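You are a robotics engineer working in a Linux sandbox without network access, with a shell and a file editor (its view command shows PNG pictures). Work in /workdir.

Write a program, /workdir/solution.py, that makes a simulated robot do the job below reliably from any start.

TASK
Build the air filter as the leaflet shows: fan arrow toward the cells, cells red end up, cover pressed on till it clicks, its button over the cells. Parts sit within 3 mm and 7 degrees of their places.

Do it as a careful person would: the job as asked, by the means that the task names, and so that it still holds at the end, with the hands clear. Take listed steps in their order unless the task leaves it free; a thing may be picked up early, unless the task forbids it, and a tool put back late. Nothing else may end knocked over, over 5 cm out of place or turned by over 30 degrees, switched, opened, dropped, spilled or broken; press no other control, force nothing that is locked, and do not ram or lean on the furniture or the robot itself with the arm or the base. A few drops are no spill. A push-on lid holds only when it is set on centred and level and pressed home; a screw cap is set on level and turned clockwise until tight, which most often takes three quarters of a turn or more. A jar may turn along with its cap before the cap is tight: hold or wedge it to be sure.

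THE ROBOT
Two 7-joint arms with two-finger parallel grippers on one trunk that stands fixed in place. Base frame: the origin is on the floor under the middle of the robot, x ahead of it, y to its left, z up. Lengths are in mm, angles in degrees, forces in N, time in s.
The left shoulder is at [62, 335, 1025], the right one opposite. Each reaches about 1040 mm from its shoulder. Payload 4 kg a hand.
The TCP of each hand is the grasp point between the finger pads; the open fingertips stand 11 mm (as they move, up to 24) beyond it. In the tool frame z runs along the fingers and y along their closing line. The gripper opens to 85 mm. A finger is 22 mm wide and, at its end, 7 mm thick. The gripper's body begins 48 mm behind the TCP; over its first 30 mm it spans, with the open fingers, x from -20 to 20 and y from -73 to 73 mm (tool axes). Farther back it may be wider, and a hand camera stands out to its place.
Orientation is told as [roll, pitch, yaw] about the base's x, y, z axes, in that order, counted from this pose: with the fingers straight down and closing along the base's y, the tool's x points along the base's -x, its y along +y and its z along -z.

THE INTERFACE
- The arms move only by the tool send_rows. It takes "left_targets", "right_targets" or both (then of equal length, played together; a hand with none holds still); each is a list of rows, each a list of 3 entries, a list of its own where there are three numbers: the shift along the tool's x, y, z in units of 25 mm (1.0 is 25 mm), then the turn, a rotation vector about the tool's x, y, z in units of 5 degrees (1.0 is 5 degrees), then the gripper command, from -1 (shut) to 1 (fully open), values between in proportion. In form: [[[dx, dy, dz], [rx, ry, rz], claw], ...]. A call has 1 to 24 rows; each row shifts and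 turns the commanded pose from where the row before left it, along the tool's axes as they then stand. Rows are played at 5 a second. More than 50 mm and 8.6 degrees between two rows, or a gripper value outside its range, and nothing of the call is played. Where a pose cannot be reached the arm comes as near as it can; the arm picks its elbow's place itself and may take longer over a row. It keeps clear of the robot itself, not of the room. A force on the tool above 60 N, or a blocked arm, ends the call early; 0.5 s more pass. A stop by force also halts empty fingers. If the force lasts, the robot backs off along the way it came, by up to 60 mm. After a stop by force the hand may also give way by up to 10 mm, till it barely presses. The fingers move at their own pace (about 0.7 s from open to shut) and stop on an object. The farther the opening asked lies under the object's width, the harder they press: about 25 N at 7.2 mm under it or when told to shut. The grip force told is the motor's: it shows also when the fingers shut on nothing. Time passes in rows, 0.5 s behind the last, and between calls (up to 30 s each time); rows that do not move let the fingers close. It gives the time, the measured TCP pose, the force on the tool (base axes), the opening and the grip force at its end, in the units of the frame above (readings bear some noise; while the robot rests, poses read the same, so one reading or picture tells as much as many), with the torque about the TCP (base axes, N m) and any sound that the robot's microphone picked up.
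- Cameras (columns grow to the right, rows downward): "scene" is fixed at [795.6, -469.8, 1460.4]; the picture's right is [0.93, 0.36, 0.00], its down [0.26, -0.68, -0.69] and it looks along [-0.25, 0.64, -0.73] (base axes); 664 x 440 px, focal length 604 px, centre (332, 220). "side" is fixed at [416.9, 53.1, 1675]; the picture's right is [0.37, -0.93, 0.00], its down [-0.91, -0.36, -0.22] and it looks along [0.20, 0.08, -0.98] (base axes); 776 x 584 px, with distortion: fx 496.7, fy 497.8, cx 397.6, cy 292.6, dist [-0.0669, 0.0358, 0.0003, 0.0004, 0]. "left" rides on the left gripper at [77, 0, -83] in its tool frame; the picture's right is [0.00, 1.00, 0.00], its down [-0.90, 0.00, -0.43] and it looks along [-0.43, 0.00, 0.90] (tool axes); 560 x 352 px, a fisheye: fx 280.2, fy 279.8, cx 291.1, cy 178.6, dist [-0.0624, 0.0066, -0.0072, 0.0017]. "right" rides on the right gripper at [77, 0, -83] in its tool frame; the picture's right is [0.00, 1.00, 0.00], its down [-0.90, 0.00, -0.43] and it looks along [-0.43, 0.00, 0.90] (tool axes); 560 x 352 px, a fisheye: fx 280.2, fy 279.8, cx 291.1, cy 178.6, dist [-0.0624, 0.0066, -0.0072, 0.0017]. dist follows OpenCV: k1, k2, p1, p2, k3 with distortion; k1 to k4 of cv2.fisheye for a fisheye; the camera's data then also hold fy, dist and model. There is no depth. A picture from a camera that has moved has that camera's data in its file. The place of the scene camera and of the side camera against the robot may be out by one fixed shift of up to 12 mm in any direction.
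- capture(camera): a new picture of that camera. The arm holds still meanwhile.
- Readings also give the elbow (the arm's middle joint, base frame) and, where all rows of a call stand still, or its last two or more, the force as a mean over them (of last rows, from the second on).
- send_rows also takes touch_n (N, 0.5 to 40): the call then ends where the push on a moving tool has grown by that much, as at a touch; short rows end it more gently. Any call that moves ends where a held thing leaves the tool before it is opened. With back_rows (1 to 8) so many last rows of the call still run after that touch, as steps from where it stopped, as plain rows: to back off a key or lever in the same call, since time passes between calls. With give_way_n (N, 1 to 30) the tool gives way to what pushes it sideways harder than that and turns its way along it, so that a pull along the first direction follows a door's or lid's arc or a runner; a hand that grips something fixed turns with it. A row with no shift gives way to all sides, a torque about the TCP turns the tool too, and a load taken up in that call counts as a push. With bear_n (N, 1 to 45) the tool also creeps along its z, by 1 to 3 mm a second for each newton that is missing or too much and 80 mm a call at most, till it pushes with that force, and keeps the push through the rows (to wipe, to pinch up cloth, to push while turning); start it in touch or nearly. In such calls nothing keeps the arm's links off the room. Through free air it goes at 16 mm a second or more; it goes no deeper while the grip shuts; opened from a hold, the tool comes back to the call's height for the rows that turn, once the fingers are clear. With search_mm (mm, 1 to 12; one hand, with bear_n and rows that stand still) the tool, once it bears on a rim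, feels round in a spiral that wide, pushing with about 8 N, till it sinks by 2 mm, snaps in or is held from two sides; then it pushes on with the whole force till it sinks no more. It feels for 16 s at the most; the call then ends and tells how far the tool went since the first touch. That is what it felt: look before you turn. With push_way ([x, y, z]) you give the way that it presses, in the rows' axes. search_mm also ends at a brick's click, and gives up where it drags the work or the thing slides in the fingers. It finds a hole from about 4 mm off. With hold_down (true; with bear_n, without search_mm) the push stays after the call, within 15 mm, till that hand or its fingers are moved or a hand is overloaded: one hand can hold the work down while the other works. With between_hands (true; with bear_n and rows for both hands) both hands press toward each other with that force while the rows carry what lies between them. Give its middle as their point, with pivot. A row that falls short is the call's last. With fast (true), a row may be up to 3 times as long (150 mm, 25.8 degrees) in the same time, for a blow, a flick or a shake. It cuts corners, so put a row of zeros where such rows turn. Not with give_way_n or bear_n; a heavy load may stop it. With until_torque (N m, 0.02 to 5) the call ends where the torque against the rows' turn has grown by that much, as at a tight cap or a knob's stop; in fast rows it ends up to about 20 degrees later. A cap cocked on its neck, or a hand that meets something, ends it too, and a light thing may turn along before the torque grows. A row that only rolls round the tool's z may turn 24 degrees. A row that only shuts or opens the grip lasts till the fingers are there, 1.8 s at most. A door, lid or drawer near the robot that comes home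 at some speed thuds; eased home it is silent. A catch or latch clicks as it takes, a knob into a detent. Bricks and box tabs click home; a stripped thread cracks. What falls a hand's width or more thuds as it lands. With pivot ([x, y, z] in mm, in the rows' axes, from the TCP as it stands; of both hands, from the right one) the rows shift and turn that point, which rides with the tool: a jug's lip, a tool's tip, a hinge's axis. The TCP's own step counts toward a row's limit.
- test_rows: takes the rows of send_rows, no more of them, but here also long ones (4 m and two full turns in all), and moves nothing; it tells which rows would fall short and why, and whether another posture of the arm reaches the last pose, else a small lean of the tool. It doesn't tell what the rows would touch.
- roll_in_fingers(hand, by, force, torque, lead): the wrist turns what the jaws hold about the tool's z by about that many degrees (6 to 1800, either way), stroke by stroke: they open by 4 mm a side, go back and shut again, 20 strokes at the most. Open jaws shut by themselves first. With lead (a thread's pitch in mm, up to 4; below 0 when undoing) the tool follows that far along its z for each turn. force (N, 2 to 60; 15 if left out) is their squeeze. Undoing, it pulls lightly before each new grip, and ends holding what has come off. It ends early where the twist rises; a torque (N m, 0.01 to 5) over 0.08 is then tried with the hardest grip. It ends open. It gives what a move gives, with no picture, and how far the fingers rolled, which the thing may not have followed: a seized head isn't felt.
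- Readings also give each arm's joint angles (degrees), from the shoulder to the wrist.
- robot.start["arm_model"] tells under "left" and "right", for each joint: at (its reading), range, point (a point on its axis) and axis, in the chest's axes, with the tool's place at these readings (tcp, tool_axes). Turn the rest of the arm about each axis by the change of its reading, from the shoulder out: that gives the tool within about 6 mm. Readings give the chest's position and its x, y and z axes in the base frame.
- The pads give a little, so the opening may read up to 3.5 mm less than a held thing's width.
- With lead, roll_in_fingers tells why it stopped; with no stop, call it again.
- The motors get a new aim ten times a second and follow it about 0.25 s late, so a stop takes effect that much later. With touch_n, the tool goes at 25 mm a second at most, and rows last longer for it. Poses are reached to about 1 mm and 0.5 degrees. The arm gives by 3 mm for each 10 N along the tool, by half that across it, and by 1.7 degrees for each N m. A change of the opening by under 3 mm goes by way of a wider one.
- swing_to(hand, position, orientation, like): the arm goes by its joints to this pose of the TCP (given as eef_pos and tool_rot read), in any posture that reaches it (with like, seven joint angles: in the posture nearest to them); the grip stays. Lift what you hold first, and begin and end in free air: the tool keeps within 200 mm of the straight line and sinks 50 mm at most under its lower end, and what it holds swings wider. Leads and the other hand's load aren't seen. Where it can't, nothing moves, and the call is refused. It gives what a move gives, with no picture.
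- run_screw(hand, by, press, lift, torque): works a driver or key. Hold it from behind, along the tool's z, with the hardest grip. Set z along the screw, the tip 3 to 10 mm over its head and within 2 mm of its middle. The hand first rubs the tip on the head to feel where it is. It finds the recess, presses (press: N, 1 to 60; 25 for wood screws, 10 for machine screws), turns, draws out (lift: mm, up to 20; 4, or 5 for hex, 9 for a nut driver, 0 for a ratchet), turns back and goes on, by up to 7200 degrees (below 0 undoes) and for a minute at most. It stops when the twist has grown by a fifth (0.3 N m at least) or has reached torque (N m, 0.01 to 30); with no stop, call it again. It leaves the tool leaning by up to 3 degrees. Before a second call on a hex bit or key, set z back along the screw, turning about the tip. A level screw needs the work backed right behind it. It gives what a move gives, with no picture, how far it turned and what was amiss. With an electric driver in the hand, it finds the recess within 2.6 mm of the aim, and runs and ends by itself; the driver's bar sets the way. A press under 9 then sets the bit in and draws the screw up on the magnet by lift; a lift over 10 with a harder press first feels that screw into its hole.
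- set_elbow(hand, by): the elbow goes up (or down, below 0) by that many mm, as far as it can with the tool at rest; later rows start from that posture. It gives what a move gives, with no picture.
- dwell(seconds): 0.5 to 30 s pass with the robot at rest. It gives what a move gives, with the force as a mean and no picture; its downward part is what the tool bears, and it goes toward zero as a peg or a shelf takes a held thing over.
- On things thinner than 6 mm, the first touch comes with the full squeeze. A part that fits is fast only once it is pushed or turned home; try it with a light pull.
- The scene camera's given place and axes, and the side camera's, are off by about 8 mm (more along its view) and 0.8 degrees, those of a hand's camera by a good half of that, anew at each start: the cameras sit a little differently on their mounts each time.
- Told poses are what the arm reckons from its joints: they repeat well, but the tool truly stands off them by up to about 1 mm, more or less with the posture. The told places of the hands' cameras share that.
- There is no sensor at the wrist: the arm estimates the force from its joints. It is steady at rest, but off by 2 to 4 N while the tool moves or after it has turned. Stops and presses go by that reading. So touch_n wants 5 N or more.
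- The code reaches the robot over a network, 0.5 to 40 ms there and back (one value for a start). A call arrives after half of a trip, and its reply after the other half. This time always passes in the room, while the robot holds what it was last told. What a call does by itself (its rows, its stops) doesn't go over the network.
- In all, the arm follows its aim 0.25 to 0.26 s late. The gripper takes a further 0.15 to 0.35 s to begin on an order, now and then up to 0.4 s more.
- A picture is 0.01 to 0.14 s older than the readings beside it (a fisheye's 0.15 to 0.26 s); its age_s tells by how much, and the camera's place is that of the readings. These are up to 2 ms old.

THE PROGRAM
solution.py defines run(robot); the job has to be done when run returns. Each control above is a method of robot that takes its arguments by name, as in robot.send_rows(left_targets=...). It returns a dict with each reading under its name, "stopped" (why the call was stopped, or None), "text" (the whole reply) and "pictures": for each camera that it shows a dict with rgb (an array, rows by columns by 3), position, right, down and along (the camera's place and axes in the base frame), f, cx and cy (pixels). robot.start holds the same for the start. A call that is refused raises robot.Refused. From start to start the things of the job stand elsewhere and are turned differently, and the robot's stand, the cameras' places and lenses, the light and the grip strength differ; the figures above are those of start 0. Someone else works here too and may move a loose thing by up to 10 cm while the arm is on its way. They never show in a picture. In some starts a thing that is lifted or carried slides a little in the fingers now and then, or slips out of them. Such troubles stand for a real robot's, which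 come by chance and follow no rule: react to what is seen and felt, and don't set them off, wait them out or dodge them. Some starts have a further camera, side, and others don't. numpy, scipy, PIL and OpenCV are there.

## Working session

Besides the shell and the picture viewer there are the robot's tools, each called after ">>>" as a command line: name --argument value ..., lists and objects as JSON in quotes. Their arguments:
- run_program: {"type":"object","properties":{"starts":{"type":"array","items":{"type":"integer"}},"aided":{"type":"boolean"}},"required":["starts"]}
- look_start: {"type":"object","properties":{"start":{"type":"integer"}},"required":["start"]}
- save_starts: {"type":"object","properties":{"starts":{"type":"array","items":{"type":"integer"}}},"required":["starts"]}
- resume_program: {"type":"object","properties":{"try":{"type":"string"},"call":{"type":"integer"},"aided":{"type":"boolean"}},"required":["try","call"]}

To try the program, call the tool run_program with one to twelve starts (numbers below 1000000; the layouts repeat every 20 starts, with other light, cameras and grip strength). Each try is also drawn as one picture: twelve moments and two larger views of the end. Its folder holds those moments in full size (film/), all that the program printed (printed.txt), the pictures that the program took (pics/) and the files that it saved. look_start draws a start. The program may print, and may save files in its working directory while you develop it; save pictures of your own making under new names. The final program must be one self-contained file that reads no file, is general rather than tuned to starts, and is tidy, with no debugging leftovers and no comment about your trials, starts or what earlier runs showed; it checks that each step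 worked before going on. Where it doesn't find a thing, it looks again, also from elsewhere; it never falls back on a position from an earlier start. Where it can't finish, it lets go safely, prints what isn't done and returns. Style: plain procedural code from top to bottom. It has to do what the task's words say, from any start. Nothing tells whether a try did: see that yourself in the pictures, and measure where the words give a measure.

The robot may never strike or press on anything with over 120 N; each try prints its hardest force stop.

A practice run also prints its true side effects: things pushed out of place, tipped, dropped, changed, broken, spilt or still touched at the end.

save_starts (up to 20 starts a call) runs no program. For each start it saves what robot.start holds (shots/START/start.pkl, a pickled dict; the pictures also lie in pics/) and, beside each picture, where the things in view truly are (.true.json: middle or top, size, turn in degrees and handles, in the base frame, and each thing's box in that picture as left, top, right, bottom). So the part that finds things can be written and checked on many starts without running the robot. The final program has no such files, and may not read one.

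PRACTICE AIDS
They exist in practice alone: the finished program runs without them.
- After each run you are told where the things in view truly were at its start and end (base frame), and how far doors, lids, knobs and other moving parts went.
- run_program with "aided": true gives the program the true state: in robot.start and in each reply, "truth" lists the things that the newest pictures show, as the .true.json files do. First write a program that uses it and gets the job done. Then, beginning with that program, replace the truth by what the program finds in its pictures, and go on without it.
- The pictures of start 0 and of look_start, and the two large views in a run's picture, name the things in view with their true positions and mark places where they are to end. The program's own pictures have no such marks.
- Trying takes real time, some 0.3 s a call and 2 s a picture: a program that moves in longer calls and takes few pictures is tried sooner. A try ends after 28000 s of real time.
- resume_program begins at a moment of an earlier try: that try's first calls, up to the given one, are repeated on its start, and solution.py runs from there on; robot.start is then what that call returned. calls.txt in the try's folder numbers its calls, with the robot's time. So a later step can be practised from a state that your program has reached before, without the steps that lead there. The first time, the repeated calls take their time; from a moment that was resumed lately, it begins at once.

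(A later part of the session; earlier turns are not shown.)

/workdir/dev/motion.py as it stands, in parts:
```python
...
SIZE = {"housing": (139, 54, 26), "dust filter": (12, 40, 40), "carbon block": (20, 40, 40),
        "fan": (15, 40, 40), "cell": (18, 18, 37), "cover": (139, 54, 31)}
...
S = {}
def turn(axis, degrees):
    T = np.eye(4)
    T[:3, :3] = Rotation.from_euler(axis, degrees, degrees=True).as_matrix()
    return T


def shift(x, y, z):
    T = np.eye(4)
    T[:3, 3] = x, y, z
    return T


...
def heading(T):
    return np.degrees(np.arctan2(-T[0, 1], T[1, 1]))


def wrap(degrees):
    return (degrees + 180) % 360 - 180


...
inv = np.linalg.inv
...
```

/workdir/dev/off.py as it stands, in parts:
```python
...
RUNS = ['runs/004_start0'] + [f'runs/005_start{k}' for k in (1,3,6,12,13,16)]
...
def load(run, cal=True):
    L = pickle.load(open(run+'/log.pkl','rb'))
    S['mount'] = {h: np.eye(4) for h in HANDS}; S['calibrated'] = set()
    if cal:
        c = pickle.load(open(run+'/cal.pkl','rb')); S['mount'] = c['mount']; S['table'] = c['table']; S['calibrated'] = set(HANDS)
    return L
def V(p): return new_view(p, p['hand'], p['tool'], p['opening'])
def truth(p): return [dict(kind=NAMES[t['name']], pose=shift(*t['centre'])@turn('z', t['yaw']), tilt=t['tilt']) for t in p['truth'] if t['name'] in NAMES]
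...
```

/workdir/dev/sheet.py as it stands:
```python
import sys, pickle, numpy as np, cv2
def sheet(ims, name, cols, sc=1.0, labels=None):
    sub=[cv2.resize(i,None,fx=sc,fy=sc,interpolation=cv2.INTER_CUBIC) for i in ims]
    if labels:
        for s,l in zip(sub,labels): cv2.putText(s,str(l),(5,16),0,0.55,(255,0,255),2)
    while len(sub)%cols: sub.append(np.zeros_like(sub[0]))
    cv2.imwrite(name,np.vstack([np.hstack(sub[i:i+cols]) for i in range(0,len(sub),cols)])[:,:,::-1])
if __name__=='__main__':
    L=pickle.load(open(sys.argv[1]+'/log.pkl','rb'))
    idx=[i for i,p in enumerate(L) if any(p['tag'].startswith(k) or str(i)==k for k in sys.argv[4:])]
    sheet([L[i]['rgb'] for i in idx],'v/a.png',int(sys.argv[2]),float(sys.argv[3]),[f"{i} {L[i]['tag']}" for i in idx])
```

```bash
cd /workdir && cat dev/camera_mat.py dev/off.py dev/aided.py dev/collect.py
```

```text
def camera(view):
    return view["told"] @ S["mount"][view["hand"]]


def project(view, points):
    x, y, z = np.moveaxis(apply(inv(camera(view)), points), -1, 0)
    k = list(view["dist"]) + [0] * 5
    if view["fisheye"]:
        radius = np.hypot(x, y) + 1e-9
        t = np.minimum(np.arctan2(radius, z), 1.35)
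        scale = t * np.polyval([k[3], k[2], k[1], k[0], 1], t * t) / radius
    else:
        z = np.maximum(z, 0.6 * np.hypot(x, y) + 1e-9)
        scale = np.polyval([k[4], k[1], k[0], 1], (x * x + y * y) / (z * z)) / z
    return (np.stack([x * scale, y * scale], -1) * view["focal"] + view["centre"]).astype(np.float32)


def sample(image, pixels):
    """Values of the image at an array of pixel positions; zero outside of it."""
    flat = pixels.reshape(-1, 2)
    grid = np.resize(flat, (len(flat) // 1024 + 1, 1024, 2))
    values = cv2.remap(image, grid, None, cv2.INTER_LINEAR).reshape(-1, *image.shape[2:])
    return values[:len(flat)].reshape(pixels.shape[:-1] + image.shape[2:])


def box_grid(low, high, count=5):
    return np.array(list(itertools.product(*np.linspace(low, high, count).T)))


def mask_gripper(view, margin):
    """Marks the pixels that show the room, and neither the fingers nor the rim of the lens."""
    rows, columns = view["image"].shape[:2]
    clear = np.zeros((rows, columns), np.uint8)
    cv2.circle(clear, np.int32(view["centre"]).tolist(), int(view["focal"][0] * (0.98 if view["fisheye"] else 3)), 1, -1)
    tip, half = fingertip(view["opening"]), view["opening"] / 2
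    for side, (low, high) in itertools.product((-1, 1), (((-11, half, tip - 38), (11, half + 8, tip)),
                                                         ((-14, half, tip - 60), (14, half + 15, tip - 22)),
                                                         ((-19, half + 2, -75), (19, half + 30, tip - 42)),
                                                         ((-19, 20, -75), (19, 75, -42)))):
        outline = cv2.convexHull(project(view, apply(view["tool"], box_grid(low, high) * (1, side, 1))))
        cv2.fillConvexPoly(clear, np.int32(np.round(outline)), 0)
    view["clear"] = cv2.erode(clear, np.ones((2 * margin + 1,) * 2), borderValue=0).astype(np.float32)


def new_view(picture, hand, pose, opening):
    told = shift(*picture["position"])
    told[:3, :3] = Rotation.from_matrix(np.array([picture[k] for k in ("right", "down", "along")]).T).as_matrix()
    view = dict(hand=hand, told=told, tool=pose, opening=opening, fisheye=picture.get("model") == "fisheye",
                focal=(picture["f"], picture.get("fy", picture["f"])), centre=(picture["cx"], picture["cy"]),
                dist=picture.get("dist", ()), image=cv2.GaussianBlur(np.float32(picture["rgb"]), (0, 0), 0.7))
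    mask_gripper(view, 2 if hand in S["calibrated"] else 16)
    return view


def level_grid(centre, half, step, height):
    x, y = np.meshgrid(*(centre[k] + np.arange(-half, half + step / 2, step) for k in (0, 1)))
    return np.dstack([x, y, np.full_like(x, height)])


def texture(view, grid, fine, coarse):
    """The picture's band-passed brightness laid on a level grid, and where it is valid."""
    pixels = project(view, grid)
    grey = np.log(sample(view["image"], pixels).mean(2) + 20)
    valid = np.uint8(sample(view["clear"], pixels) > 0.99)
    band = cv2.GaussianBlur(grey, (0, 0), fine) - cv2.GaussianBlur(grey, (0, 0), coarse)
    return band, cv2.erode(valid, np.ones((3 * coarse,) * 2)) > 0


def table_height(views, centre):
    """The height of the level plane on which the views agree best."""
    heights, scores = np.arange(centre[2] - 400, centre[2] - 60, 8.0), []
    for height in heights:
        bands, valid = map(np.array, zip(*(texture(view, level_grid(centre, 360, 6, height), 2, 6) for view in views)))
        bands = np.tanh(10 * bands) * valid
        scores.append((bands.sum(0) ** 2 - (bands ** 2).sum(0)).sum() / (((valid.sum(0) - 1) * (bands ** 2).sum(0)).sum() + 2000))
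    return heights[np.argmax(scores)]


def peak_offset(before, at, after):
    return 0.5 * (before - after) / np.minimum(before - 2 * at + after, -1e-9)


def match_marks(views, centre, half, step, search):
    """Pairs of sight lines, in the cameras' frames, to the same marks on the table."""
    grid, patch, pairs = level_grid(centre, half, step, S["table"]), 16, []
    maps = [texture(view, grid, 1, 4) for view in views]
    bands = [np.tanh(band * 25) for band, _ in maps]
    valid = [cv2.erode(np.uint8(ok), np.ones((2 * patch + 1,) * 2)) for _, ok in maps]
    frames = [inv(camera(view)) for view in views]
    for a, view in enumerate(views):
        inner = np.pad(valid[a][patch + search:-patch - search, patch + search:-patch - search], patch + search)
        corners = cv2.goodFeaturesToTrack(bands[a], 150, 0.01, patch, mask=inner, blockSize=patch)
        for (x, y), b in itertools.product([] if corners is None else np.int32(corners[:, 0]), range(len(views))):
            if b == a or not valid[b][y, x]:
                continue
            cut = [bands[k][y - r:y + r + 1, x - r:x + r + 1] for k, r in ((b, patch + search), (a, patch))]
            fit = cv2.matchTemplate(*cut, cv2.TM_CCOEFF_NORMED)
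            _, best, _, (i, j) = cv2.minMaxLoc(fit)
            if best > 0.7 and 0 < min(i, j) and max(i, j) < 2 * search:
                offset = (i - search + peak_offset(*fit[j, i - 1:i + 2]), j - search + peak_offset(*fit[j - 1:j + 2, i]), 0)
                pairs.append((view, views[b], apply(frames[a], grid[y, x]), apply(frames[b], grid[y, x] + step * np.array(offset))))
    return pairs


def calibrate(views, centre, stages):
    """Fits how one hand's camera sits on its mount, and the table's height. Returns the share of marks that agree."""
    hand, agreeing = views[0]["hand"], 0.0
    for half, step, search in stages:
        pairs = match_marks(views, centre, half, step, search)
        if len(pairs) < 30:
            return 0.0
        told = np.array([[pair[k]["told"] for pair in pairs] for k in (0, 1)])
        sights = np.array([[pair[k] for pair in pairs] for k in (2, 3)])

        def gaps(v):
            poses = told @ nudge(v)
            ways = np.einsum("knij,knj->kni", poses[..., :3, :3], sights)
            hits = poses[..., :2, 3] + ways[..., :2] * ((v[6] - poses[..., 2, 3]) / ways[..., 2])[..., None]
            return (hits[0] - hits[1]).ravel()

        v = np.r_[S["mount"][hand][:3, 3], rotation_vector(S["mount"][hand]), S["table"]]
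        for scale in (search * step / 3, step, step / 2):
            v = least_squares(lambda v: np.r_[np.arctan(gaps(v) / scale), v[:3] / 3, v[3:6] / 0.3], v).x
        S["mount"][hand], S["table"] = nudge(v), v[6]
        agreeing = np.mean(np.abs(gaps(v)) < step)
        if S.get("verbose"): print(len(pairs), v.round(2), np.median(np.abs(gaps(v))).round(2), round(agreeing, 2))
    return agreeing
import pickle, sys, time, glob, os
sys.path.insert(0, '/workdir/dev')
for f in ('motion', 'camera', 'vision'):
    if os.path.exists(f'/workdir/dev/{f}.py'): exec(compile(open(f'/workdir/dev/{f}.py').read(), f, 'exec'))
from sheet import sheet
np.set_printoptions(suppress=True, linewidth=200)
NAMES = {'filter housing':'housing','dust filter':'dust filter','carbon block':'carbon block','filter fan':'fan','battery cell':'cell','filter cover':'cover'}
RUNS = ['runs/004_start0'] + [f'runs/005_start{k}' for k in (1,3,6,12,13,16)]
NEW = sorted(glob.glob('runs/007_*'))
def load(run, cal=True):
    L = pickle.load(open(run+'/log.pkl','rb'))
    S['mount'] = {h: np.eye(4) for h in HANDS}; S['calibrated'] = set()
    if cal:
        c = pickle.load(open(run+'/cal.pkl','rb')); S['mount'] = c['mount']; S['table'] = c['table']; S['calibrated'] = set(HANDS)
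    return L
def V(p): return new_view(p, p['hand'], p['tool'], p['opening'])
def truth(p): return [dict(kind=NAMES[t['name']], pose=shift(*t['centre'])@turn('z', t['yaw']), tilt=t['tilt']) for t in p['truth'] if t['name'] in NAMES]
def overlay(view, parts, k=3, crop=None, rgb=None):
    im=cv2.resize(np.uint8(255*(view['image']/255.).clip(0,1)**0.8),None,fx=k,fy=k,interpolation=cv2.INTER_CUBIC)
    for part in parts:
        others=[o for o in parts if o is not part]
        g,s=edge_profiles(view,part,others,[np.eye(4)],3)
        if not len(g): continue
        off,w=nearest_edges(g,1.5); px,ac=S['dbg']
        for u,a,o,ww in zip(px,ac,off,w):
            P=lambda q:tuple(np.int32((q+0.5)*k*16).tolist())
            cv2.circle(im,P(u),20,(255,255,0) if ww>0.3 else (255,0,255),-1,cv2.LINE_AA,4)
            if ww>0.3: cv2.line(im,P(u),P(u+a*o*4),(255,0,0),1,cv2.LINE_AA,4)
    if crop is not None:
        c=np.int32((project(view,crop[0])+.5)*k); im=np.pad(im,((crop[2],)*2,(crop[1],)*2,(0,0)))[c[1]:c[1]+2*crop[2],c[0]:c[0]+2*crop[1]]
    return im

import pickle
LOG = []
NAMES = {'filter housing':'housing','dust filter':'dust filter','carbon block':'carbon block','filter fan':'fan','battery cell':'cell','filter cover':'cover'}
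def snap(hand, tag):
    r = S['robot'].capture(camera=hand)
    p = dict(r['pictures'][hand]); p.update(tag=tag, hand=hand, truth=r['truth'], tool=tool(hand), opening=S['readings'][hand+'_width'])
    LOG.append(p)
    return [dict(kind=NAMES[t['name']], pose=shift(*t['centre'])@turn('z', t['yaw']), tilt=t['tilt']) for t in r['truth'] if t['name'] in NAMES]
def near(parts, part):
    c = [p for p in parts if p['kind'] == part['kind']]
    if c:
        q = min(c, key=lambda p: np.linalg.norm(p['pose'][:3,3]-part['pose'][:3,3]))
        if np.linalg.norm(q['pose'][:3,3]-part['pose'][:3,3]) > 2: print('MOVED', part['kind'], q['pose'][:3,3]-part['pose'][:3,3], q['tilt'])
        if np.linalg.norm(q['pose'][:3,3]-part['pose'][:3,3]) < 120: part['pose'] = q['pose']
def plan(part, target, others, placed):
    kind = part['kind']; size = SIZE[kind]; w = size[1]
    best = None
    for hand, lean, flip in itertools.product(HANDS, (0,-6,6,-12,12,-18,18,-24,24,-30,30), (0,180)):
      for spin in {'cell': range(0,360,20), 'fan': (0,), 'cover': (0,)}.get(kind, (0,180)):
        for dx in (0,-3,3,-6,6):
            depth = {'cell': 12.5, 'cover': 20}.get(kind, 14.5) - 11*abs(np.sin(np.radians(lean)))
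            G = tool_at((dx, 0, size[2]/2-depth), flip, lean) @ shift(0,0,-fingertip(w))
            A = part['pose'] @ turn('z', spin) @ G; B = target @ G
            if not all(in_reach(hand, shift(0,0,z)@T) for T in (A,B) for z in (0,70)): continue
            c0 = clearance(apply(A, gripper_points(w+14)), others); c1 = min(clearance(apply(B, gripper_points(w+o)), placed) for o in (0, 8)) if kind != 'cover' else 9
            if c0 < 2 or c1 < 1.2: continue
            cost = abs(lean) + abs(dx) + 2*max(0, 10-c0) + 4*max(0, 2.5-c1) + sum(max(0, abs(posture(hand,T)[2]-180)-130)/5 + max(0, posture(hand,T)[0]-690)/8 for T in (A,B)) + 2*(hand != S.get('hand'))
            if best is None or cost < best[0]: best = (cost, hand, spin, G, lean, dx, flip)
    return best
def use(hand):
    if S.get('hand') != hand:
        other = HANDS[hand == 'left']
        T = S['aim'][other]
        if T[2,3] < 850: move(other, shift(0,0,850-T[2,3])@T)
        park(other)
    S['hand'] = hand
def show(tag, hand):
    r = S['readings']
    print('  ', tag, np.round(tool(hand)[:3,3],1), r[hand+'_force'], 'w', r[hand+'_width'], r[hand+'_gripper_force'], r[hand+'_joint angles'], (r['stopped'] or '')[:150], [l for l in r['text'].splitlines() if not l.startswith(('left_','right_','chest','t:','left joints','right joints', 'stopped'))])
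def run(robot):
    try: run2(robot)
    finally: pickle.dump(LOG, open('log.pkl','wb'))
def run2(robot):
    start_up(robot)
    parts = [dict(kind=NAMES[t['name']], pose=shift(*t['centre'])@turn('z', t['yaw'])) for t in robot.start['truth'] if t['name'] in NAMES]
    mid = np.mean([p['pose'][:3,3] for p in parts], 0)
    for hand in HANDS:
        use(hand); s = 1 if hand == 'left' else -1
        for tw in (30, 130, 230, 330):
            travel(hand, facing(hand, (590, 20+90*s, 960), tw))
            for q in snap(hand, 'survey'):
                pass
        spot = pulled_in(hand, tool_at((*mid[:2], 815), 0), 640)[:3,3]
        for tw, lean in ((320,-20),(230,0),(180,20),(130,0),(40,0)):
            travel(hand, facing(hand, spot, tw, lean)); snap(hand, 'calib'); show('calib', hand)
    housing = [p for p in parts if p['kind']=='housing'][0]
    loose = [p for p in parts if p is not housing]; placed = []
    for kind, slot in STEPS:
        opts = []
        for part in loose:
            if part['kind'] != kind: continue
            b = plan(part, housing['pose']@shift(*slot), [p for p in parts if p is not part], placed+[housing])
            if b: opts.append((b, part))
        if not opts: print('NO PLAN', kind); continue
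        (cost, hand, spin, G, lean, dx, flip), part = min(opts, key=lambda o: o[0][0])
        print(kind, hand, 'cost %.1f'%cost, spin, lean, dx, flip)
        use(hand); w = SIZE[kind][1]
        S['claw'][hand] = 1.0
        A = part['pose'] @ turn('z', spin) @ G
        travel(hand, shift(0,0,70)@A); near(snap(hand, 'hover '+kind), part); show('hover', hand)
        A = part['pose'] @ turn('z', spin) @ G
        S['claw'][hand] = (w+14)/42.5-1
        move(hand, shift(0,0,25)@A, rest=3); near(snap(hand, 'near '+kind), part)
        A = part['pose'] @ turn('z', spin) @ G
        move(hand, shift(0,0,25)@A)
        move(hand, A, step=5, touch_n=8); e = settle(hand, A, (0,0,20)); show('down %.2f'%e, hand)
        set_opening(hand, w-9); play(hand, [S['aim'][hand]]*2); show('grip', hand)
        snap(hand, 'grip '+kind)
        move(hand, shift(0,0,70)@A, step=15, rest=2); show('lift', hand); snap(hand, 'lift '+kind)
        B = housing['pose']@shift(*slot)@G
        C = shift(0,0,70)@housing['pose']@shift(0,0,slot[2])@G
        if kind == 'cover':
            side = 1 if (inv(housing['pose'])@np.r_[S['shoulder'][hand],1])[1] > 0 else -1
            C = shift(0,0,70)@housing['pose']@shift(0,65*side,slot[2])@G
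        travel(hand, pulled_in(hand, C)); show('carry', hand); near(snap(hand, 'over '+kind), housing)
        B = housing['pose']@shift(*slot)@G
        up = 28
        move(hand, shift(0,0,60)@B); move(hand, shift(0,0,up)@B, rest=2)
        pt = apply(inv(G), (0,0,-SIZE[kind][2]/2))
        e = settle(hand, shift(0,0,up)@B, pt); play(hand, [S['aim'][hand]]*2); show('above %.2f'%e, hand); snap(hand, 'above '+kind)
        move(hand, shift(0,0,-up-4)@S['aim'][hand], step=2, touch_n=7); show('in: left %.1f'%(tool(hand)[2,3]-B[2,3]), hand)
        if tool(hand)[2,3]-B[2,3] > 3:
            play(hand, [S['aim'][hand]]*2, bear_n=8, search_mm=4, push_way=(inv(tool(hand))[:3,:3]@[0,0,-1]).tolist()); show('search: left %.1f'%(tool(hand)[2,3]-B[2,3]), hand)
        if kind == 'cover':
            play(hand, [S['aim'][hand]]*8, bear_n=25, push_way=(inv(tool(hand))[:3,:3]@[0,0,-1]).tolist()); show('press: left %.1f'%(tool(hand)[2,3]-B[2,3]), hand)
        snap(hand, 'in '+kind)
        set_opening(hand, w+8)
        move(hand, shift(0,0,60)@S['aim'][hand], step=12, rest=3)
        seen = snap(hand, 'after '+kind); near(seen, housing)
        part['pose'] = housing['pose']@shift(*slot); near(seen, part)
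        print('   rel', np.round((inv(housing['pose'])@part['pose'])[:3,3],1))
        loose = [p for p in loose if p is not part]; placed.append(part)
    use(HANDS[S['hand']=='left'])

import pickle
LOG = []
NAMES = {'filter housing':'housing','dust filter':'dust filter','carbon block':'carbon block','filter fan':'fan','battery cell':'cell','filter cover':'cover'}
def snap(hand, tag):
    r = S['robot'].capture(camera=hand)
    p = dict(r['pictures'][hand]); p.update(tag=tag, hand=hand, truth=r['truth'], tool=tool(hand), opening=S['readings'][hand+'_width'])
    LOG.append(p)
def use(hand):
    if S.get('hand') != hand:
        other = HANDS[hand == 'left']
        T = S['aim'][other]
        if T[2,3] < 850: move(other, shift(0,0,850-T[2,3])@T)
        park(other)
    S['hand'] = hand
def run(robot):
    try: run2(robot)
    finally: pickle.dump(LOG, open('log.pkl','wb'))
def run2(robot):
    start_up(robot)
    parts = [dict(kind=NAMES[t['name']], pose=shift(*t['centre'])@turn('z', t['yaw'])) for t in robot.start['truth'] if t['name'] in NAMES]
    mid = np.mean([p['pose'][:3,3] for p in parts], 0)
    for hand in HANDS:
        use(hand); s = 1 if hand == 'left' else -1
        for x, y, z, tw in ((480, 170, 955, 30), (620, 180, 970, 100), (680, 100, 945, 180), (600, 0, 970, 255), (470, 40, 945, 325)):
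            travel(hand, pulled_in(hand, facing(hand, (x, 20 + s * y, z), 180 + s * (tw - 180)), 705)); snap(hand, 'survey')
        spot = pulled_in(hand, tool_at((*mid[:2], 815), 0), 620)[:3,3]
        for tw, lean, up in ((320,-20,10),(250,0,0),(180,20,0),(110,0,0),(40,0,20)):
            travel(hand, facing(hand, spot + (0,0,up), 180 + s * (tw - 180), lean) @ shift(25, 0, 0)); snap(hand, 'calib')
```

View /workdir/start0/pics/000_side.png

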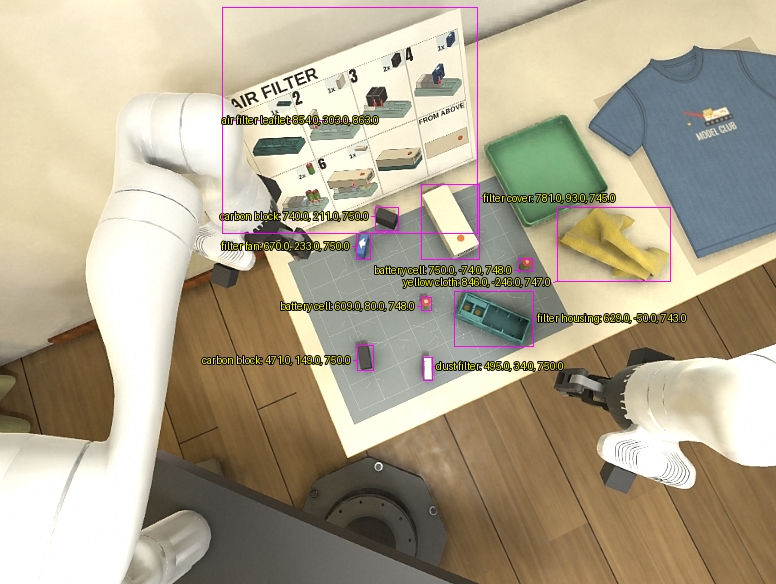

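```bash
cd /workdir && cat dev/sheet.py && cat dev/t7.py dev/t6.py dev/t3.py && ls runs/005_start1 runs/005_start1/* | head -40; python - <<'E'
exec(open('dev/off.py').read())
L=load('runs/005_start1')
print([p['tag'] for p in L])
E
```

```text
import sys, pickle, numpy as np, cv2
def sheet(ims, name, cols, sc=1.0, labels=None):
    sub=[cv2.resize(i,None,fx=sc,fy=sc,interpolation=cv2.INTER_CUBIC) for i in ims]
    if labels:
        for s,l in zip(sub,labels): cv2.putText(s,str(l),(5,16),0,0.55,(255,0,255),2)
    while len(sub)%cols: sub.append(np.zeros_like(sub[0]))
    cv2.imwrite(name,np.vstack([np.hstack(sub[i:i+cols]) for i in range(0,len(sub),cols)])[:,:,::-1])
if __name__=='__main__':
    L=pickle.load(open(sys.argv[1]+'/log.pkl','rb'))
    idx=[i for i,p in enumerate(L) if any(p['tag'].startswith(k) or str(i)==k for k in sys.argv[4:])]
    sheet([L[i]['rgb'] for i in idx],'v/a.png',int(sys.argv[2]),float(sys.argv[3]),[f"{i} {L[i]['tag']}" for i in idx])
exec(open('dev/off.py').read())
def depth(mount,table,v): return (v['told']@mount)[2,3]-table
R=[]
for run in (RUNS+NEW)[int(sys.argv[1])::int(sys.argv[2])]:
    if run[-2:] in ('29',): continue
    L=load(run); ref=dict(S['mount']); tab=S['table']
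    vs=[V(p) for p in L if p['tag'] in ('survey','calib')]
    T={}
    for p in L[:18]:
        for q in truth(p): T[(q['kind'],tuple(q['pose'][:2,3].round(-0)))]=q
    out=[]
    for name,kinds,sel in (('all',SIZE,vs),('low',SIZE,[v for v in vs if v['tool'][2,3]<900]),('nohousing',[k for k in SIZE if k!='housing'],vs),('housing',['housing'],vs)):
        S['mount']=dict(ref); S['table']=tab; S['reaches']=(3,3,3,2,2,2)
        parts=[dict(kind=q['kind'],pose=shift(*q['pose'][:2,3],tab+SIZE[q['kind']][2]/2)@turn('z',heading(q['pose']))) for q in T.values() if q['kind'] in kinds]; P0=[p['pose'] for p in parts]
        adjust(sel,parts)
        eps=[depth(S['mount'][h],S['table'],v)-depth(ref[h],tab,v) for h in HANDS for v in [[v for v in vs if v['hand']==h][-1]]]
        out.append(f"{name} tab {S['table']:.1f} eps {np.round(eps,1)} err {max(np.linalg.norm(p['pose'][:2,3]-q[:2,3]) for p,q in zip(parts,P0)):.1f}")
    print(run[9:],'%.1f'%tab,' | '.join(out))
exec(open('dev/off.py').read())
S['verbose']=1
COUNT={'housing':1,'cover':1,'carbon block':2,'fan':1,'cell':2,'dust filter':1}
def err(f,T):
    kind=f['kind']
    q=min((q for q in T.values() if q['kind']==kind),key=lambda q:np.linalg.norm(q['pose'][:3,3]-f['pose'][:3,3]))
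    d=np.linalg.norm(q['pose'][:2,3]-f['pose'][:2,3]); dy=wrap(heading(q['pose'])-heading(f['pose']))
    if kind in('dust filter','carbon block'): dy=wrap(2*dy)/2
    if kind=='cell': dy=0
    return d,dy
for run in (RUNS+NEW)[int(sys.argv[1])::int(sys.argv[2])]:
    L=load(run); ref=dict(S['mount']); S['mount']={h:np.eye(4) for h in HANDS}; vs=[]; t=time.time()
    for hand in HANDS:
        v=[V(p) for p in L if p['hand']==hand and p['tag']=='survey']; calibrate_on_fingers(v); vs+=v
    find_table(vs); t0=S['table']
    T={}
    for p in L[:18]:
        for q in truth(p): T[(q['kind'],tuple(q['pose'][:2,3].round(-0)))]=q
    out=[]; parts=[]
    for kind,n in COUNT.items():
        res=[]
        for c in candidates(kind,np.eye(4),vs,(600,20),400,n+(5 if kind=='dust filter' else 2)):
            if parts and clearance(c['pose'][None,:3,3],parts)<4: continue
            vars=[fit(dict(c,pose=c['pose']@turn('z',f)),vs,parts,ON_TABLE if kind!='cell' else (4,4,0,0,0,0)) for f in ((0,180) if kind in('housing','fan','cover') else (0,))]
            vars.sort(key=lambda f:-f['quality']); f=vars[0]
            res.append((f['quality'],c['vote'],*err(f,T),vars[-1]['quality'],f))
        res.sort(key=lambda r:-r[0]); parts+=[r[5] for r in res[:n]]
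        good=[r for r in res if r[2]<4]; bad=[r for r in res if r[2]>=4]
        out.append(f"{kind[:4]} "+' '.join(f"{r[0]:.2f}"+(f"/{r[4]:.2f}" if kind in('housing','fan') else '') for r in good)+('MISSING' if len(good)<n else '')+(f" x{bad[0][0]:.2f}" if bad else ''))
        if kind in('cover','cell'): adjust(vs,parts)
    t1=S['table']
    vs+=[V(p) for p in L if p['tag']=='calib']; adjust(vs,parts)
    E=np.array([err(f,T) for f in parts])
    print(run[9:],' | '.join(out),'tab %.1f %.1f %.1f'%(t0,t1,S['table']),'err %.1f %.1f'%tuple(abs(E).max(0)),[np.r_[(inv(ref[h])@S['mount'][h])[:3,3],rotation_vector(inv(ref[h])@S['mount'][h])].round(1).tolist() for h in HANDS],'%.0fs'%(time.time()-t))
    pickle.dump(dict(mount=S['mount'],table=S['table'],parts=parts),open(run+'/cal2.pkl','wb'))
exec(open('dev/off.py').read())
S['verbose']=1
for run in NEW:
    L = load(run, False); print(run)
    tabs=[]
    for hand in HANDS:
        t=time.time()
        sv=[V(p) for p in L if p['hand']==hand and p['tag']=='survey']; cv=[V(p) for p in L if p['hand']==hand and p['tag']=='calib']
        c=np.mean([v['tool'][:3,3] for v in sv],0)
        S['table']=table_height(sv,c); print(hand, S['table'])
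        calibrate(sv,c,((400,2,16),(350,1,8)))
        calibrate(sv+cv,cv[0]['tool'][:3,3],((250,1,12),(220,0.6,5)))
        tabs.append(S['table'])
    pickle.dump(dict(mount=S['mount'],table=np.mean(tabs)),open(run+'/cal.pkl','wb'))
runs/005_start1/cal.pkl
runs/005_start1/cal2.pkl
runs/005_start1/calls.txt
runs/005_start1/film.png
runs/005_start1/log.pkl
runs/005_start1/printed.txt
runs/005_start1/solution.py

runs/005_start1:
cal.pkl
cal2.pkl
calls.txt
film
film.png
log.pkl
pics
printed.txt
solution.py

runs/005_start1/film:
00_0s.png
01_25s.png
02_55s.png
03_76s.png
04_97s.png
05_121s.png
06_150s.png
07_180s.png
08_212s.png
09_251s.png
10_323s.png
11_385s.png

runs/005_start1/pics:
000_left.json
000_left.png
000_right.json
000_right.png
000_scene.json
000_scene.png
['survey', 'survey', 'survey', 'survey', 'calib', 'calib', 'calib', 'calib', 'calib', 'survey', 'survey', 'survey', 'survey', 'calib', 'calib', 'calib', 'calib', 'calib', 'hover dust filter', 'near dust filter', 'grip dust filter', 'lift dust filter', 'over dust filter', 'above dust filter', 'in dust filter', 'after dust filter', 'hover carbon block', 'near carbon block', 'grip carbon block', 'lift carbon block', 'over carbon block', 'above carbon block', 'in carbon block', 'after carbon block', 'hover carbon block', 'near carbon block', 'grip carbon block', 'lift carbon block', 'over carbon block', 'above carbon block', 'in carbon block', 'after carbon block', 'hover fan', 'near fan', 'grip fan', 'lift fan', 'over fan', 'above fan', 'in fan', 'after fan', 'hover cell', 'near cell', 'grip cell', 'lift cell', 'over cell', 'above cell', 'in cell', 'after cell', 'hover cell', 'near cell', 'grip cell', 'lift cell', 'over cell', 'above cell', 'in cell', 'after cell', 'hover cover', 'near cover', 'grip cover', 'lift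 cover', 'over cover', 'above cover', 'in cover', 'after cover']
```

```bash
cd /workdir && python dev/sheet.py runs/005_start1 4 0.8 42 43 44 46 47 48 49 50 52 55 57 66 68 70 71 73
```

```text
(no output)
```

View /workdir/v/a.png

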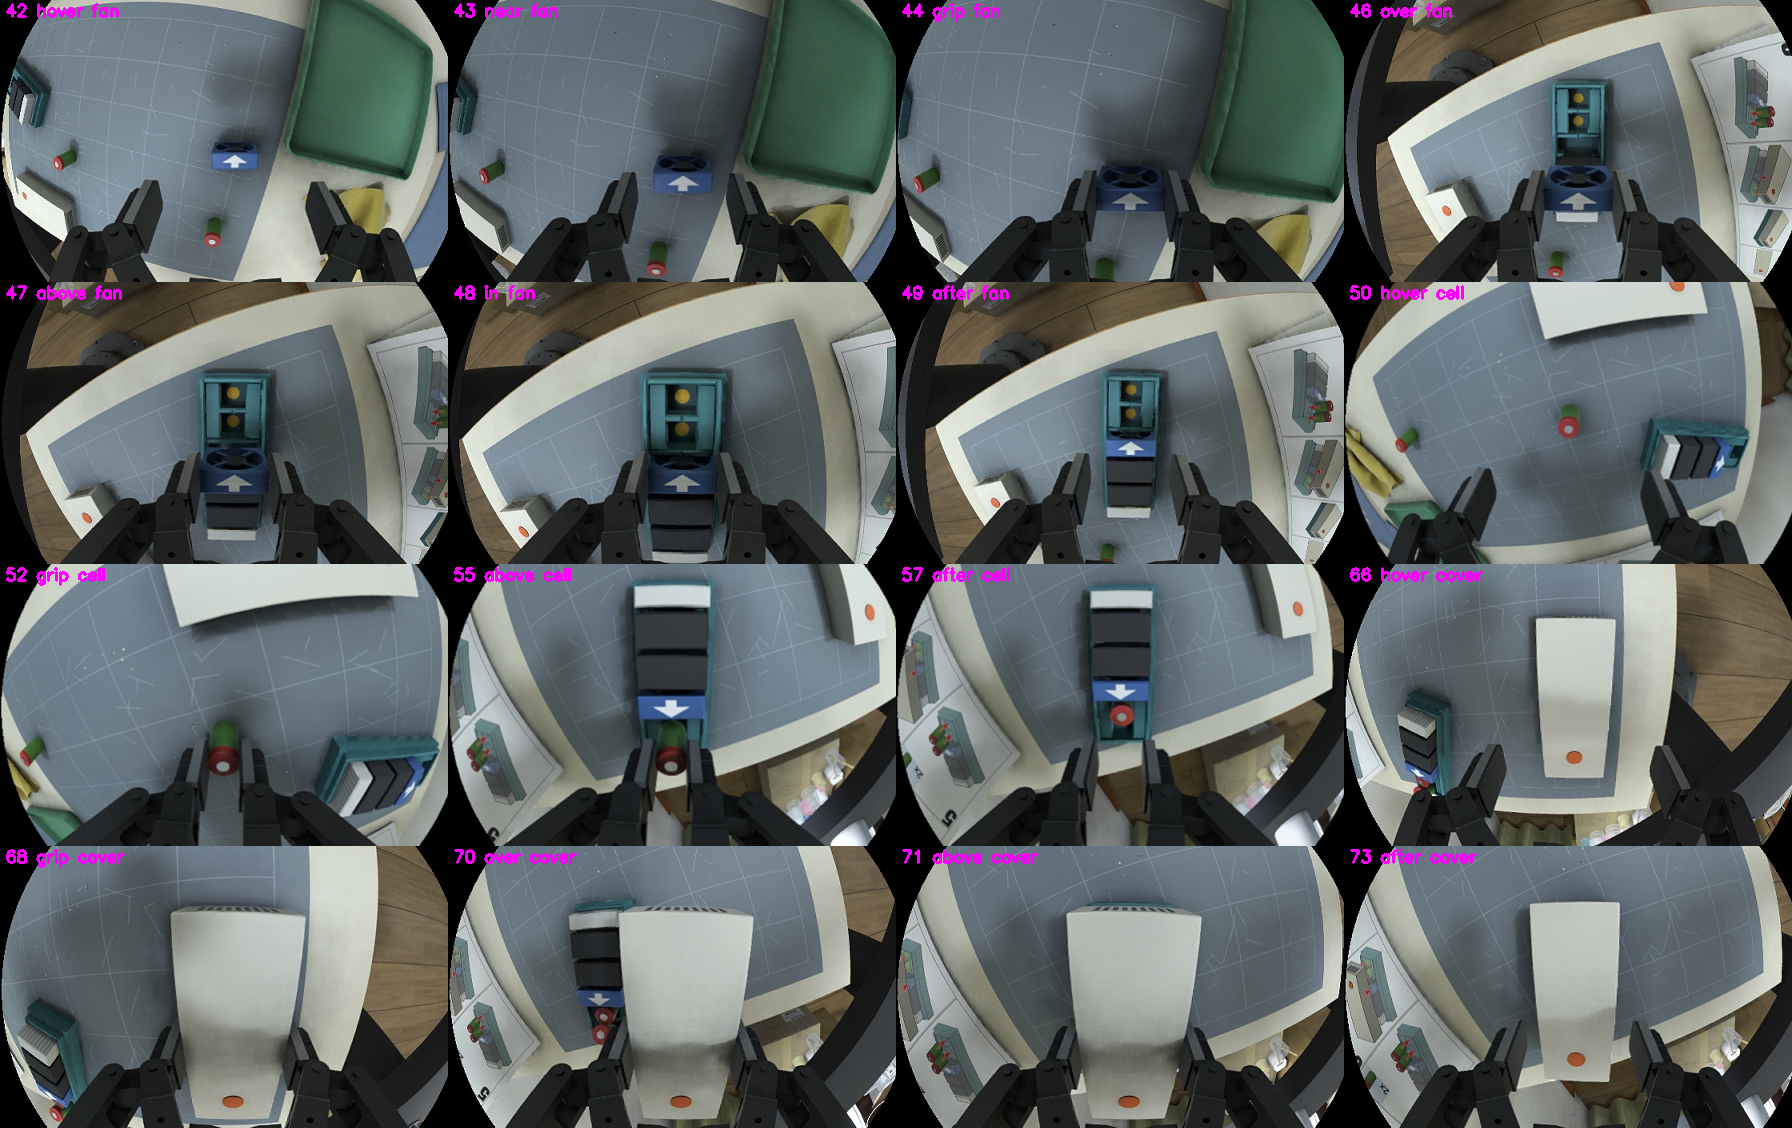

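```bash
cd /workdir && cat > dev/t9.py <<'E'
exec(open('dev/off.py').read())
STEPS=[("dust filter",(-56.6,0,11)),("carbon block",(-36.5,0,11)),("carbon block",(-12.9,0,11)),("fan",(8.7,0,11)),("cell",(30.3,0,9.3)),("cell",(52.9,0,9.3)),("cover",(0,0,20.7))]
def nearest(T,kind,p): 
    c=[q for q in T if q['kind']==kind]
    return min(c,key=lambda q:np.linalg.norm(q['pose'][:3,3]-p)) if c else None
E={}
for run in RUNS:
  for cal in ('cal','cal2'):
    L=load(run); c=pickle.load(open(f'{run}/{cal}.pkl','rb')); S['mount']=c['mount']; S['table']=c['table']
    idx=[i for i,p in enumerate(L) if p['tag'].startswith('grip')]
    out=[]; done=[]
    for i in idx:
        kind=L[i]['tag'][5:]; n=len(done)
        while STEPS[n][0]!=kind: n+=1; done.append(None)
        slot=STEPS[n][1]; done.append(slot)
        g,ov,ab=V(L[i]),V(L[i+2]),V(L[i+3])
        q=nearest(truth(L[i]),kind,g['tool'][:3,3])
        part=dict(kind=kind,pose=shift(*q['pose'][:2,3],S['table']+SIZE[kind][2]/2)@turn('z',heading(q['pose'])))
        part=fit(part,[g],[],(2,2,0,0,0,0 if kind=='cell' else 2))
        e0=(inv(g['tool'])[:3,:3]@(part['pose'][:3,3]-q['pose'][:3,3]))[:2]
        held=dict(kind=kind,pose=ab['tool']@inv(g['tool'])@part['pose'])
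        h2=fit(held,[ab],[],(1,0,1,0,1,0),ab['tool'][:3,:3])
        slid=inv(ab['tool'])[:3,:3]@(h2['pose'][:3,3]-held['pose'][:3,3])
        T=truth(L[i+3]); H=nearest(T,'housing',0) or nearest(truth(L[i+2]),'housing',0); q=nearest(T,kind,ab['tool'][:3,3])
        if q is None or np.linalg.norm(q['pose'][:3,3]-held['pose'][:3,3])>3.5: continue
        hs=dict(kind='housing',pose=shift(*H['pose'][:2,3],S['table']+13)@turn('z',heading(H['pose'])))
        placed=[dict(kind=STEPS[k][0],pose=hs['pose']@shift(*s)) for k,s in enumerate(done[:-1]) if s]
        v=ab if kind!='cover' else ov
        hs=fit(hs,[v],placed+[dict(held,pose=v['tool']@inv(ab['tool'])@held['pose'])],(1.4,1.4,0,0,0,1.4))
        rel=(inv(hs['pose'])@held['pose'])[:2,3]; relt=(inv(H['pose'])@q['pose'])[:2,3]
        sgn=np.sign(ab['tool'][:3,0]@H['pose'][:3,0])
        E.setdefault((cal,kind),[]).append(np.r_[(rel-relt)*sgn,wrap(heading(hs['pose'])-heading(H['pose'])),slid[[0,2]],part['quality'],hs['quality'],hs['seen']])
for k,v in sorted(E.items()):
    v=np.array(v); print(k,len(v),'mean',v.mean(0).round(2),'sd',v.std(0).round(2)[:5],'max',abs(v).max(0).round(1)[:5],'min',v.min(0)[5:].round(2))
print(L[20]['truth'][:2])
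E
python dev/t9.py
```

```text
('cal', 'carbon block') 10 mean [  0.24   0.01  -0.04   0.19   0.14   0.54   0.5  225.3 ] sd [1.23 0.97 0.33 0.49 0.56] max [2.3 1.5 0.5 0.9 1.5] min [  0.43   0.36 174.  ]
('cal', 'cell') 13 mean [  0.24  -0.26  -0.07  -0.23   0.13   0.64   0.46 149.46] sd [1.3  0.62 0.16 0.21 0.23] max [2.2 1.3 0.4 0.7 0.5] min [ 0.5  0.3 94. ]
('cal', 'cover') 3 mean [ 0.67 -0.66 -0.29 -0.15  0.88  0.57  0.29 77.67] sd [0.71 1.25 0.18 0.03 0.35] max [1.3 2.4 0.5 0.2 1.3] min [ 0.54  0.19 69.  ]
('cal', 'dust filter') 6 mean [  0.32   0.28   0.01  -0.21  -0.01   0.38   0.61 253.33] sd [0.94 0.41 0.25 0.55 0.11] max [1.5 1.1 0.4 0.9 0.2] min [  0.25   0.49 226.  ]
('cal', 'fan') 6 mean [  0.34   0.39  -0.1   -0.13  -0.03   0.51   0.51 193.17] sd [0.57 0.95 0.16 0.35 0.21] max [1.2 1.4 0.3 0.8 0.3] min [  0.45   0.31 155.  ]
('cal2', 'carbon block') 11 mean [  0.47  -0.13  -0.01  -0.06  -0.15   0.55   0.52 228.82] sd [0.79 1.08 0.38 0.45 0.32] max [1.8 2.7 0.7 0.8 0.7] min [  0.4    0.39 176.  ]
('cal2', 'cell') 13 mean [  0.38  -0.3   -0.03  -0.15   0.11   0.66   0.46 147.85] sd [1.13 0.59 0.39 0.22 0.24] max [1.9 1.2 0.9 0.6 0.5] min [ 0.54  0.23 95.  ]
('cal2', 'cover') 3 mean [ 0.59 -0.67 -0.19 -0.1   0.01  0.61  0.28 80.67] sd [1.4  1.65 0.66 0.06 0.25] max [1.7 3.  0.7 0.2 0.3] min [ 0.52  0.17 75.  ]
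('cal2', 'dust filter') 6 mean [  0.09   0.12   0.05  -0.19   0.09   0.4    0.6  249.5 ] sd [1.   0.51 0.2  0.42 0.24] max [1.6 1.  0.3 0.7 0.5] min [  0.32   0.52 208.  ]
('cal2', 'fan') 6 mean [ -0.17   0.4   -0.01  -0.09   0.04   0.55   0.5  193.67] sd [0.66 0.99 0.28 0.37 0.37] max [0.9 1.5 0.4 0.6 0.6] min [  0.41   0.37 149.  ]
[{'name': 'filter housing', 'centre': [673.0, -80.0, 743.0], 'size': [139.0, 54.0, 26.0], 'yaw': -171.0, 'tilt': 0, 'foot_top_z': [730.0, 756.0]}, {'name': 'dust filter', 'centre': [359.0, 151.0, 750.0], 'size': [12.0, 40.0, 40.0], 'yaw': 36.0, 'tilt': 0, 'foot_top_z': [730.0, 770.0]}]
```

```bash
cd /workdir && cat > dev/t9.py <<'E'
exec(open('dev/off.py').read())
STEPS=[("dust filter",(-56.6,0,11)),("carbon block",(-36.5,0,11)),("carbon block",(-12.9,0,11)),("fan",(8.7,0,11)),("cell",(30.3,0,9.3)),("cell",(52.9,0,9.3)),("cover",(0,0,20.7))]
def nearest(T,kind,p): 
    c=[q for q in T if q['kind']==kind]
    return min(c,key=lambda q:np.linalg.norm(q['pose'][:3,3]-p)) if c else None
for run in RUNS:
    cal='cal'
    L=load(run); c=pickle.load(open(f'{run}/{cal}.pkl','rb')); S['mount']=c['mount']; S['table']=c['table']
    idx=[i for i,p in enumerate(L) if p['tag'].startswith('grip')]
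    left=[l.split()[2] for l in open(run+'/printed.txt') if 'in: left' in l]
    out=[]; done=[]; print(run, round(S['table'],1))
    for j,i in enumerate(idx):
        kind=L[i]['tag'][5:]; n=len(done)
        while STEPS[n][0]!=kind: n+=1; done.append(None)
        slot=STEPS[n][1]; done.append(slot)
        g,ov,ab=V(L[i]),V(L[i+2]),V(L[i+3])
        q=nearest(truth(L[i]),kind,g['tool'][:3,3])
        part=dict(kind=kind,pose=shift(*q['pose'][:2,3],S['table']+SIZE[kind][2]/2)@turn('z',heading(q['pose'])))
        part=fit(part,[g],[],(2,2,0,0,0,0 if kind=='cell' else 2))
        e0=(inv(g['tool'])[:3,:3]@(part['pose'][:3,3]-q['pose'][:3,3]))[:2]
        held=dict(kind=kind,pose=ab['tool']@inv(g['tool'])@part['pose'])
        T=truth(L[i+3]); H=nearest(T,'housing',0) or nearest(truth(L[i+2]),'housing',0); q=nearest(T,kind,ab['tool'][:3,3])
        if q is None or np.linalg.norm(q['pose'][:3,3]-held['pose'][:3,3])>3.5: continue
        hs=dict(kind='housing',pose=shift(*H['pose'][:2,3],S['table']+13)@turn('z',heading(H['pose'])))
        placed=[dict(kind=STEPS[k][0],pose=hs['pose']@shift(*s)) for k,s in enumerate(done[:-1]) if s]
        rels=[]
        for v in (ov,ab):
            h=fit(hs,[v],placed+[dict(held,pose=v['tool']@inv(ab['tool'])@held['pose'])],(1.4,1.4,0,0,0,1.4))
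            rels.append((inv(h['pose'])@held['pose'])[:2,3]-slot[:2])
        relt=(inv(H['pose'])@q['pose'])[:2,3]-slot[:2]
        sgn=np.sign(ab['tool'][:3,0]@H['pose'][:3,0])
        f=lambda a:' '.join('%5.1f'%x for x in a)
        print(f"  {kind[:4]:4} {g['hand'][0]} s{sgn:+.0f} inhand {f((inv(g['tool'])@part['pose'])[:2,3])} | e0 {f(e0)} | over {f(rels[0])} above {f(rels[1])} truth {f(relt)} | left {left[j]}")
E
python dev/t9.py
```

```text
runs/004_start0 730.5
  dust r s-1 inhand  -1.1  -0.2 | e0  -0.9   0.1 | over   2.7  -0.7 above   2.8  -1.0 truth   1.5   0.1 | left 15.9
  carb r s-1 inhand  -0.4   0.3 | e0  -0.3   0.6 | over   0.9  -1.1 above   1.0  -0.8 truth  -0.5  -0.9 | left 21.7
  carb l s-1 inhand   0.3  -1.0 | e0   0.4  -1.5 | over  -0.6  -0.4 above  -0.8  -0.4 truth   0.9   0.4 | left 1.0
  fan  l s-1 inhand   2.8  -0.2 | e0  -0.4  -0.1 | over  -0.2  -0.7 above  -0.6  -0.6 truth  -0.7   0.4 | left 0.6
  cell l s-1 inhand  -1.1  -0.1 | e0  -0.8  -0.3 | over   0.2   0.3 above   0.1   0.2 truth  -0.3   0.6 | left 1.3
  cell r s+1 inhand  -1.1   0.3 | e0  -0.7   0.7 | over   0.8  -0.4 above   0.7  -0.5 truth   0.1   0.8 | left 0.7
runs/005_start1 730.5
  dust r s-1 inhand   0.4  -0.1 | e0   0.4   0.8 | over   0.4  -0.9 above   1.0  -0.4 truth   0.7  -0.3 | left -0.2
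  carb l s-1 inhand   0.2  -0.2 | e0  -0.0   0.3 | over   0.3  -0.8 above   0.0  -0.7 truth   1.2   0.8 | left 0.0
  fan  r s+1 inhand  -8.4   0.4 | e0  -2.1   0.9 | over   0.0  -1.0 above   0.2  -0.9 truth   0.7  -0.9 | left 0.5
  cell l s-1 inhand   0.7   0.5 | e0   0.1  -0.6 | over  -1.1  -0.4 above  -1.0  -0.3 truth   0.6   0.5 | left -0.8
  cell r s-1 inhand  -0.5   0.6 | e0  -0.2   0.8 | over   1.1   1.4 above   1.0   0.8 truth   3.0   0.3 | left 21.0
  cove r s-1 inhand   0.5  -0.4 | e0   0.9  -0.5 | over  -1.3  -0.4 above  -1.2  -0.6 truth  -0.0   0.0 | left 10.5
runs/005_start3 730.3
  fan  l s-1 inhand   3.5  -0.4 | e0   0.3  -0.3 | over  -0.5  -1.1 above  -0.1  -1.0 truth   0.2   0.2 | left 0.1
  cell l s+1 inhand   1.8   0.5 | e0   1.2   0.5 | over   1.8  -0.8 above   1.7  -0.7 truth  -0.3   0.4 | left -0.5
  cell l s+1 inhand  -1.6   0.3 | e0   0.1   0.5 | over   0.3  -0.8 above   0.6  -0.8 truth   1.2   0.1 | left -0.7
runs/005_start6 730.1
  dust r s-1 inhand   0.7   0.3 | e0   1.7  -0.8 | over  -1.0  -1.2 above  -0.7   1.0 truth   0.8   0.7 | left 18.6
  carb r s-1 inhand  -1.3   0.5 | e0  -1.1  -0.5 | over   0.8   1.4 above   1.5   1.2 truth   1.5   0.1 | left 0.8
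  carb l s-1 inhand   0.1  -0.5 | e0   0.2  -0.8 | over   0.1  -0.7 above  -0.6  -1.0 truth  -0.7   0.5 | left -0.3
  fan  l s+1 inhand  -3.5  -0.5 | e0  -1.2  -0.7 | over   0.2   1.0 above   0.3   1.0 truth  -0.1  -0.4 | left 0.6
  cell l s-1 inhand  -0.5   0.2 | e0   0.2   0.5 | over   0.5   0.8 above   0.8   0.2 truth   1.1  -0.4 | left -0.1
  cove r s-1 inhand  -1.2   0.4 | e0  -1.7   0.1 | over   0.4   2.6 above   1.8  -0.5 truth   1.4   0.2 | left -0.8
runs/005_start12 730.6
  dust l s+1 inhand   0.2  -0.4 | e0   0.1  -1.7 | over   1.8  -0.2 above   1.0  -0.3 truth   0.2  -0.5 | left 0.6
  carb r s-1 inhand  -0.3   0.4 | e0   0.6   0.6 | over   0.4   0.2 above  -0.4   0.2 truth  -0.6  -0.2 | left 0.1
  carb l s+1 inhand   1.7   0.1 | e0   1.0   0.0 | over   1.7  -1.2 above   0.8  -1.2 truth   2.6  -0.4 | left 18.2
  cell l s+1 inhand  -0.6   0.6 | e0  -0.7   1.7 | over  -1.9  -1.9 above  -1.6  -1.4 truth   0.6  -1.1 | left -0.5
  cell r s-1 inhand  -1.6   0.5 | e0   0.5   0.4 | over  -0.5   0.6 above  -0.2   0.8 truth   0.3   0.9 | left -0.2
runs/005_start13 730.3
  dust r s-1 inhand  -2.7  -0.6 | e0  -0.6  -0.7 | over   0.3   0.3 above   0.0  -0.1 truth   1.2   0.1 | left 0.4
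  carb r s-1 inhand  -2.2  -0.0 | e0  -0.5  -0.4 | over   0.4   1.3 above   0.1   0.7 truth   0.3   0.3 | left 0.4
  fan  r s-1 inhand  -0.2   0.4 | e0   0.3   0.5 | over  -2.1   1.6 above  -2.0   1.2 truth  -0.7   1.3 | left 0.4
  cell r s-1 inhand  -1.6   0.3 | e0  -0.8   0.3 | over  -0.6   0.2 above  -0.9   0.1 truth  -0.5  -0.3 | left -0.2
  cell r s-1 inhand  -4.9   0.1 | e0  -0.8   0.0 | over   0.2   0.0 above   1.5   0.2 truth  -0.3   0.2 | left -0.4
runs/005_start16 730.1
  dust r s-1 inhand   0.3  -1.1 | e0   0.2  -0.5 | over  -2.1  -0.2 above  -1.3  -0.2 truth  -1.1   0.0 | left 19.5
  carb r s-1 inhand   2.3   0.8 | e0   2.1   1.0 | over  -1.9   2.5 above  -3.1   1.5 truth  -0.8   0.2 | left 16.8
  carb l s-1 inhand  -0.5  -0.1 | e0   1.1  -0.2 | over  -0.9   0.2 above  -0.8   0.2 truth  -0.1   0.8 | left -0.4
  fan  r s-1 inhand   4.7   0.6 | e0   1.5   0.9 | over  -2.0   1.3 above  -2.4   1.4 truth  -1.6   0.0 | left 16.3
  cell r s-1 inhand  -0.1  -0.8 | e0  -0.1  -0.8 | over  -0.5  -0.3 above   0.7  -0.4 truth  -0.0  -0.2 | left -0.7
  cell r s-1 inhand   0.9  -0.4 | e0   0.8  -0.7 | over  -1.3   0.3 above  -1.6   0.2 truth  -0.3   0.7 | left -0.2
  cove r s-1 inhand  -1.0  -0.8 | e0  -0.5  -1.4 | over   0.2  -1.0 above   0.5  -1.6 truth  -0.1  -1.0 | left 0.4
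```

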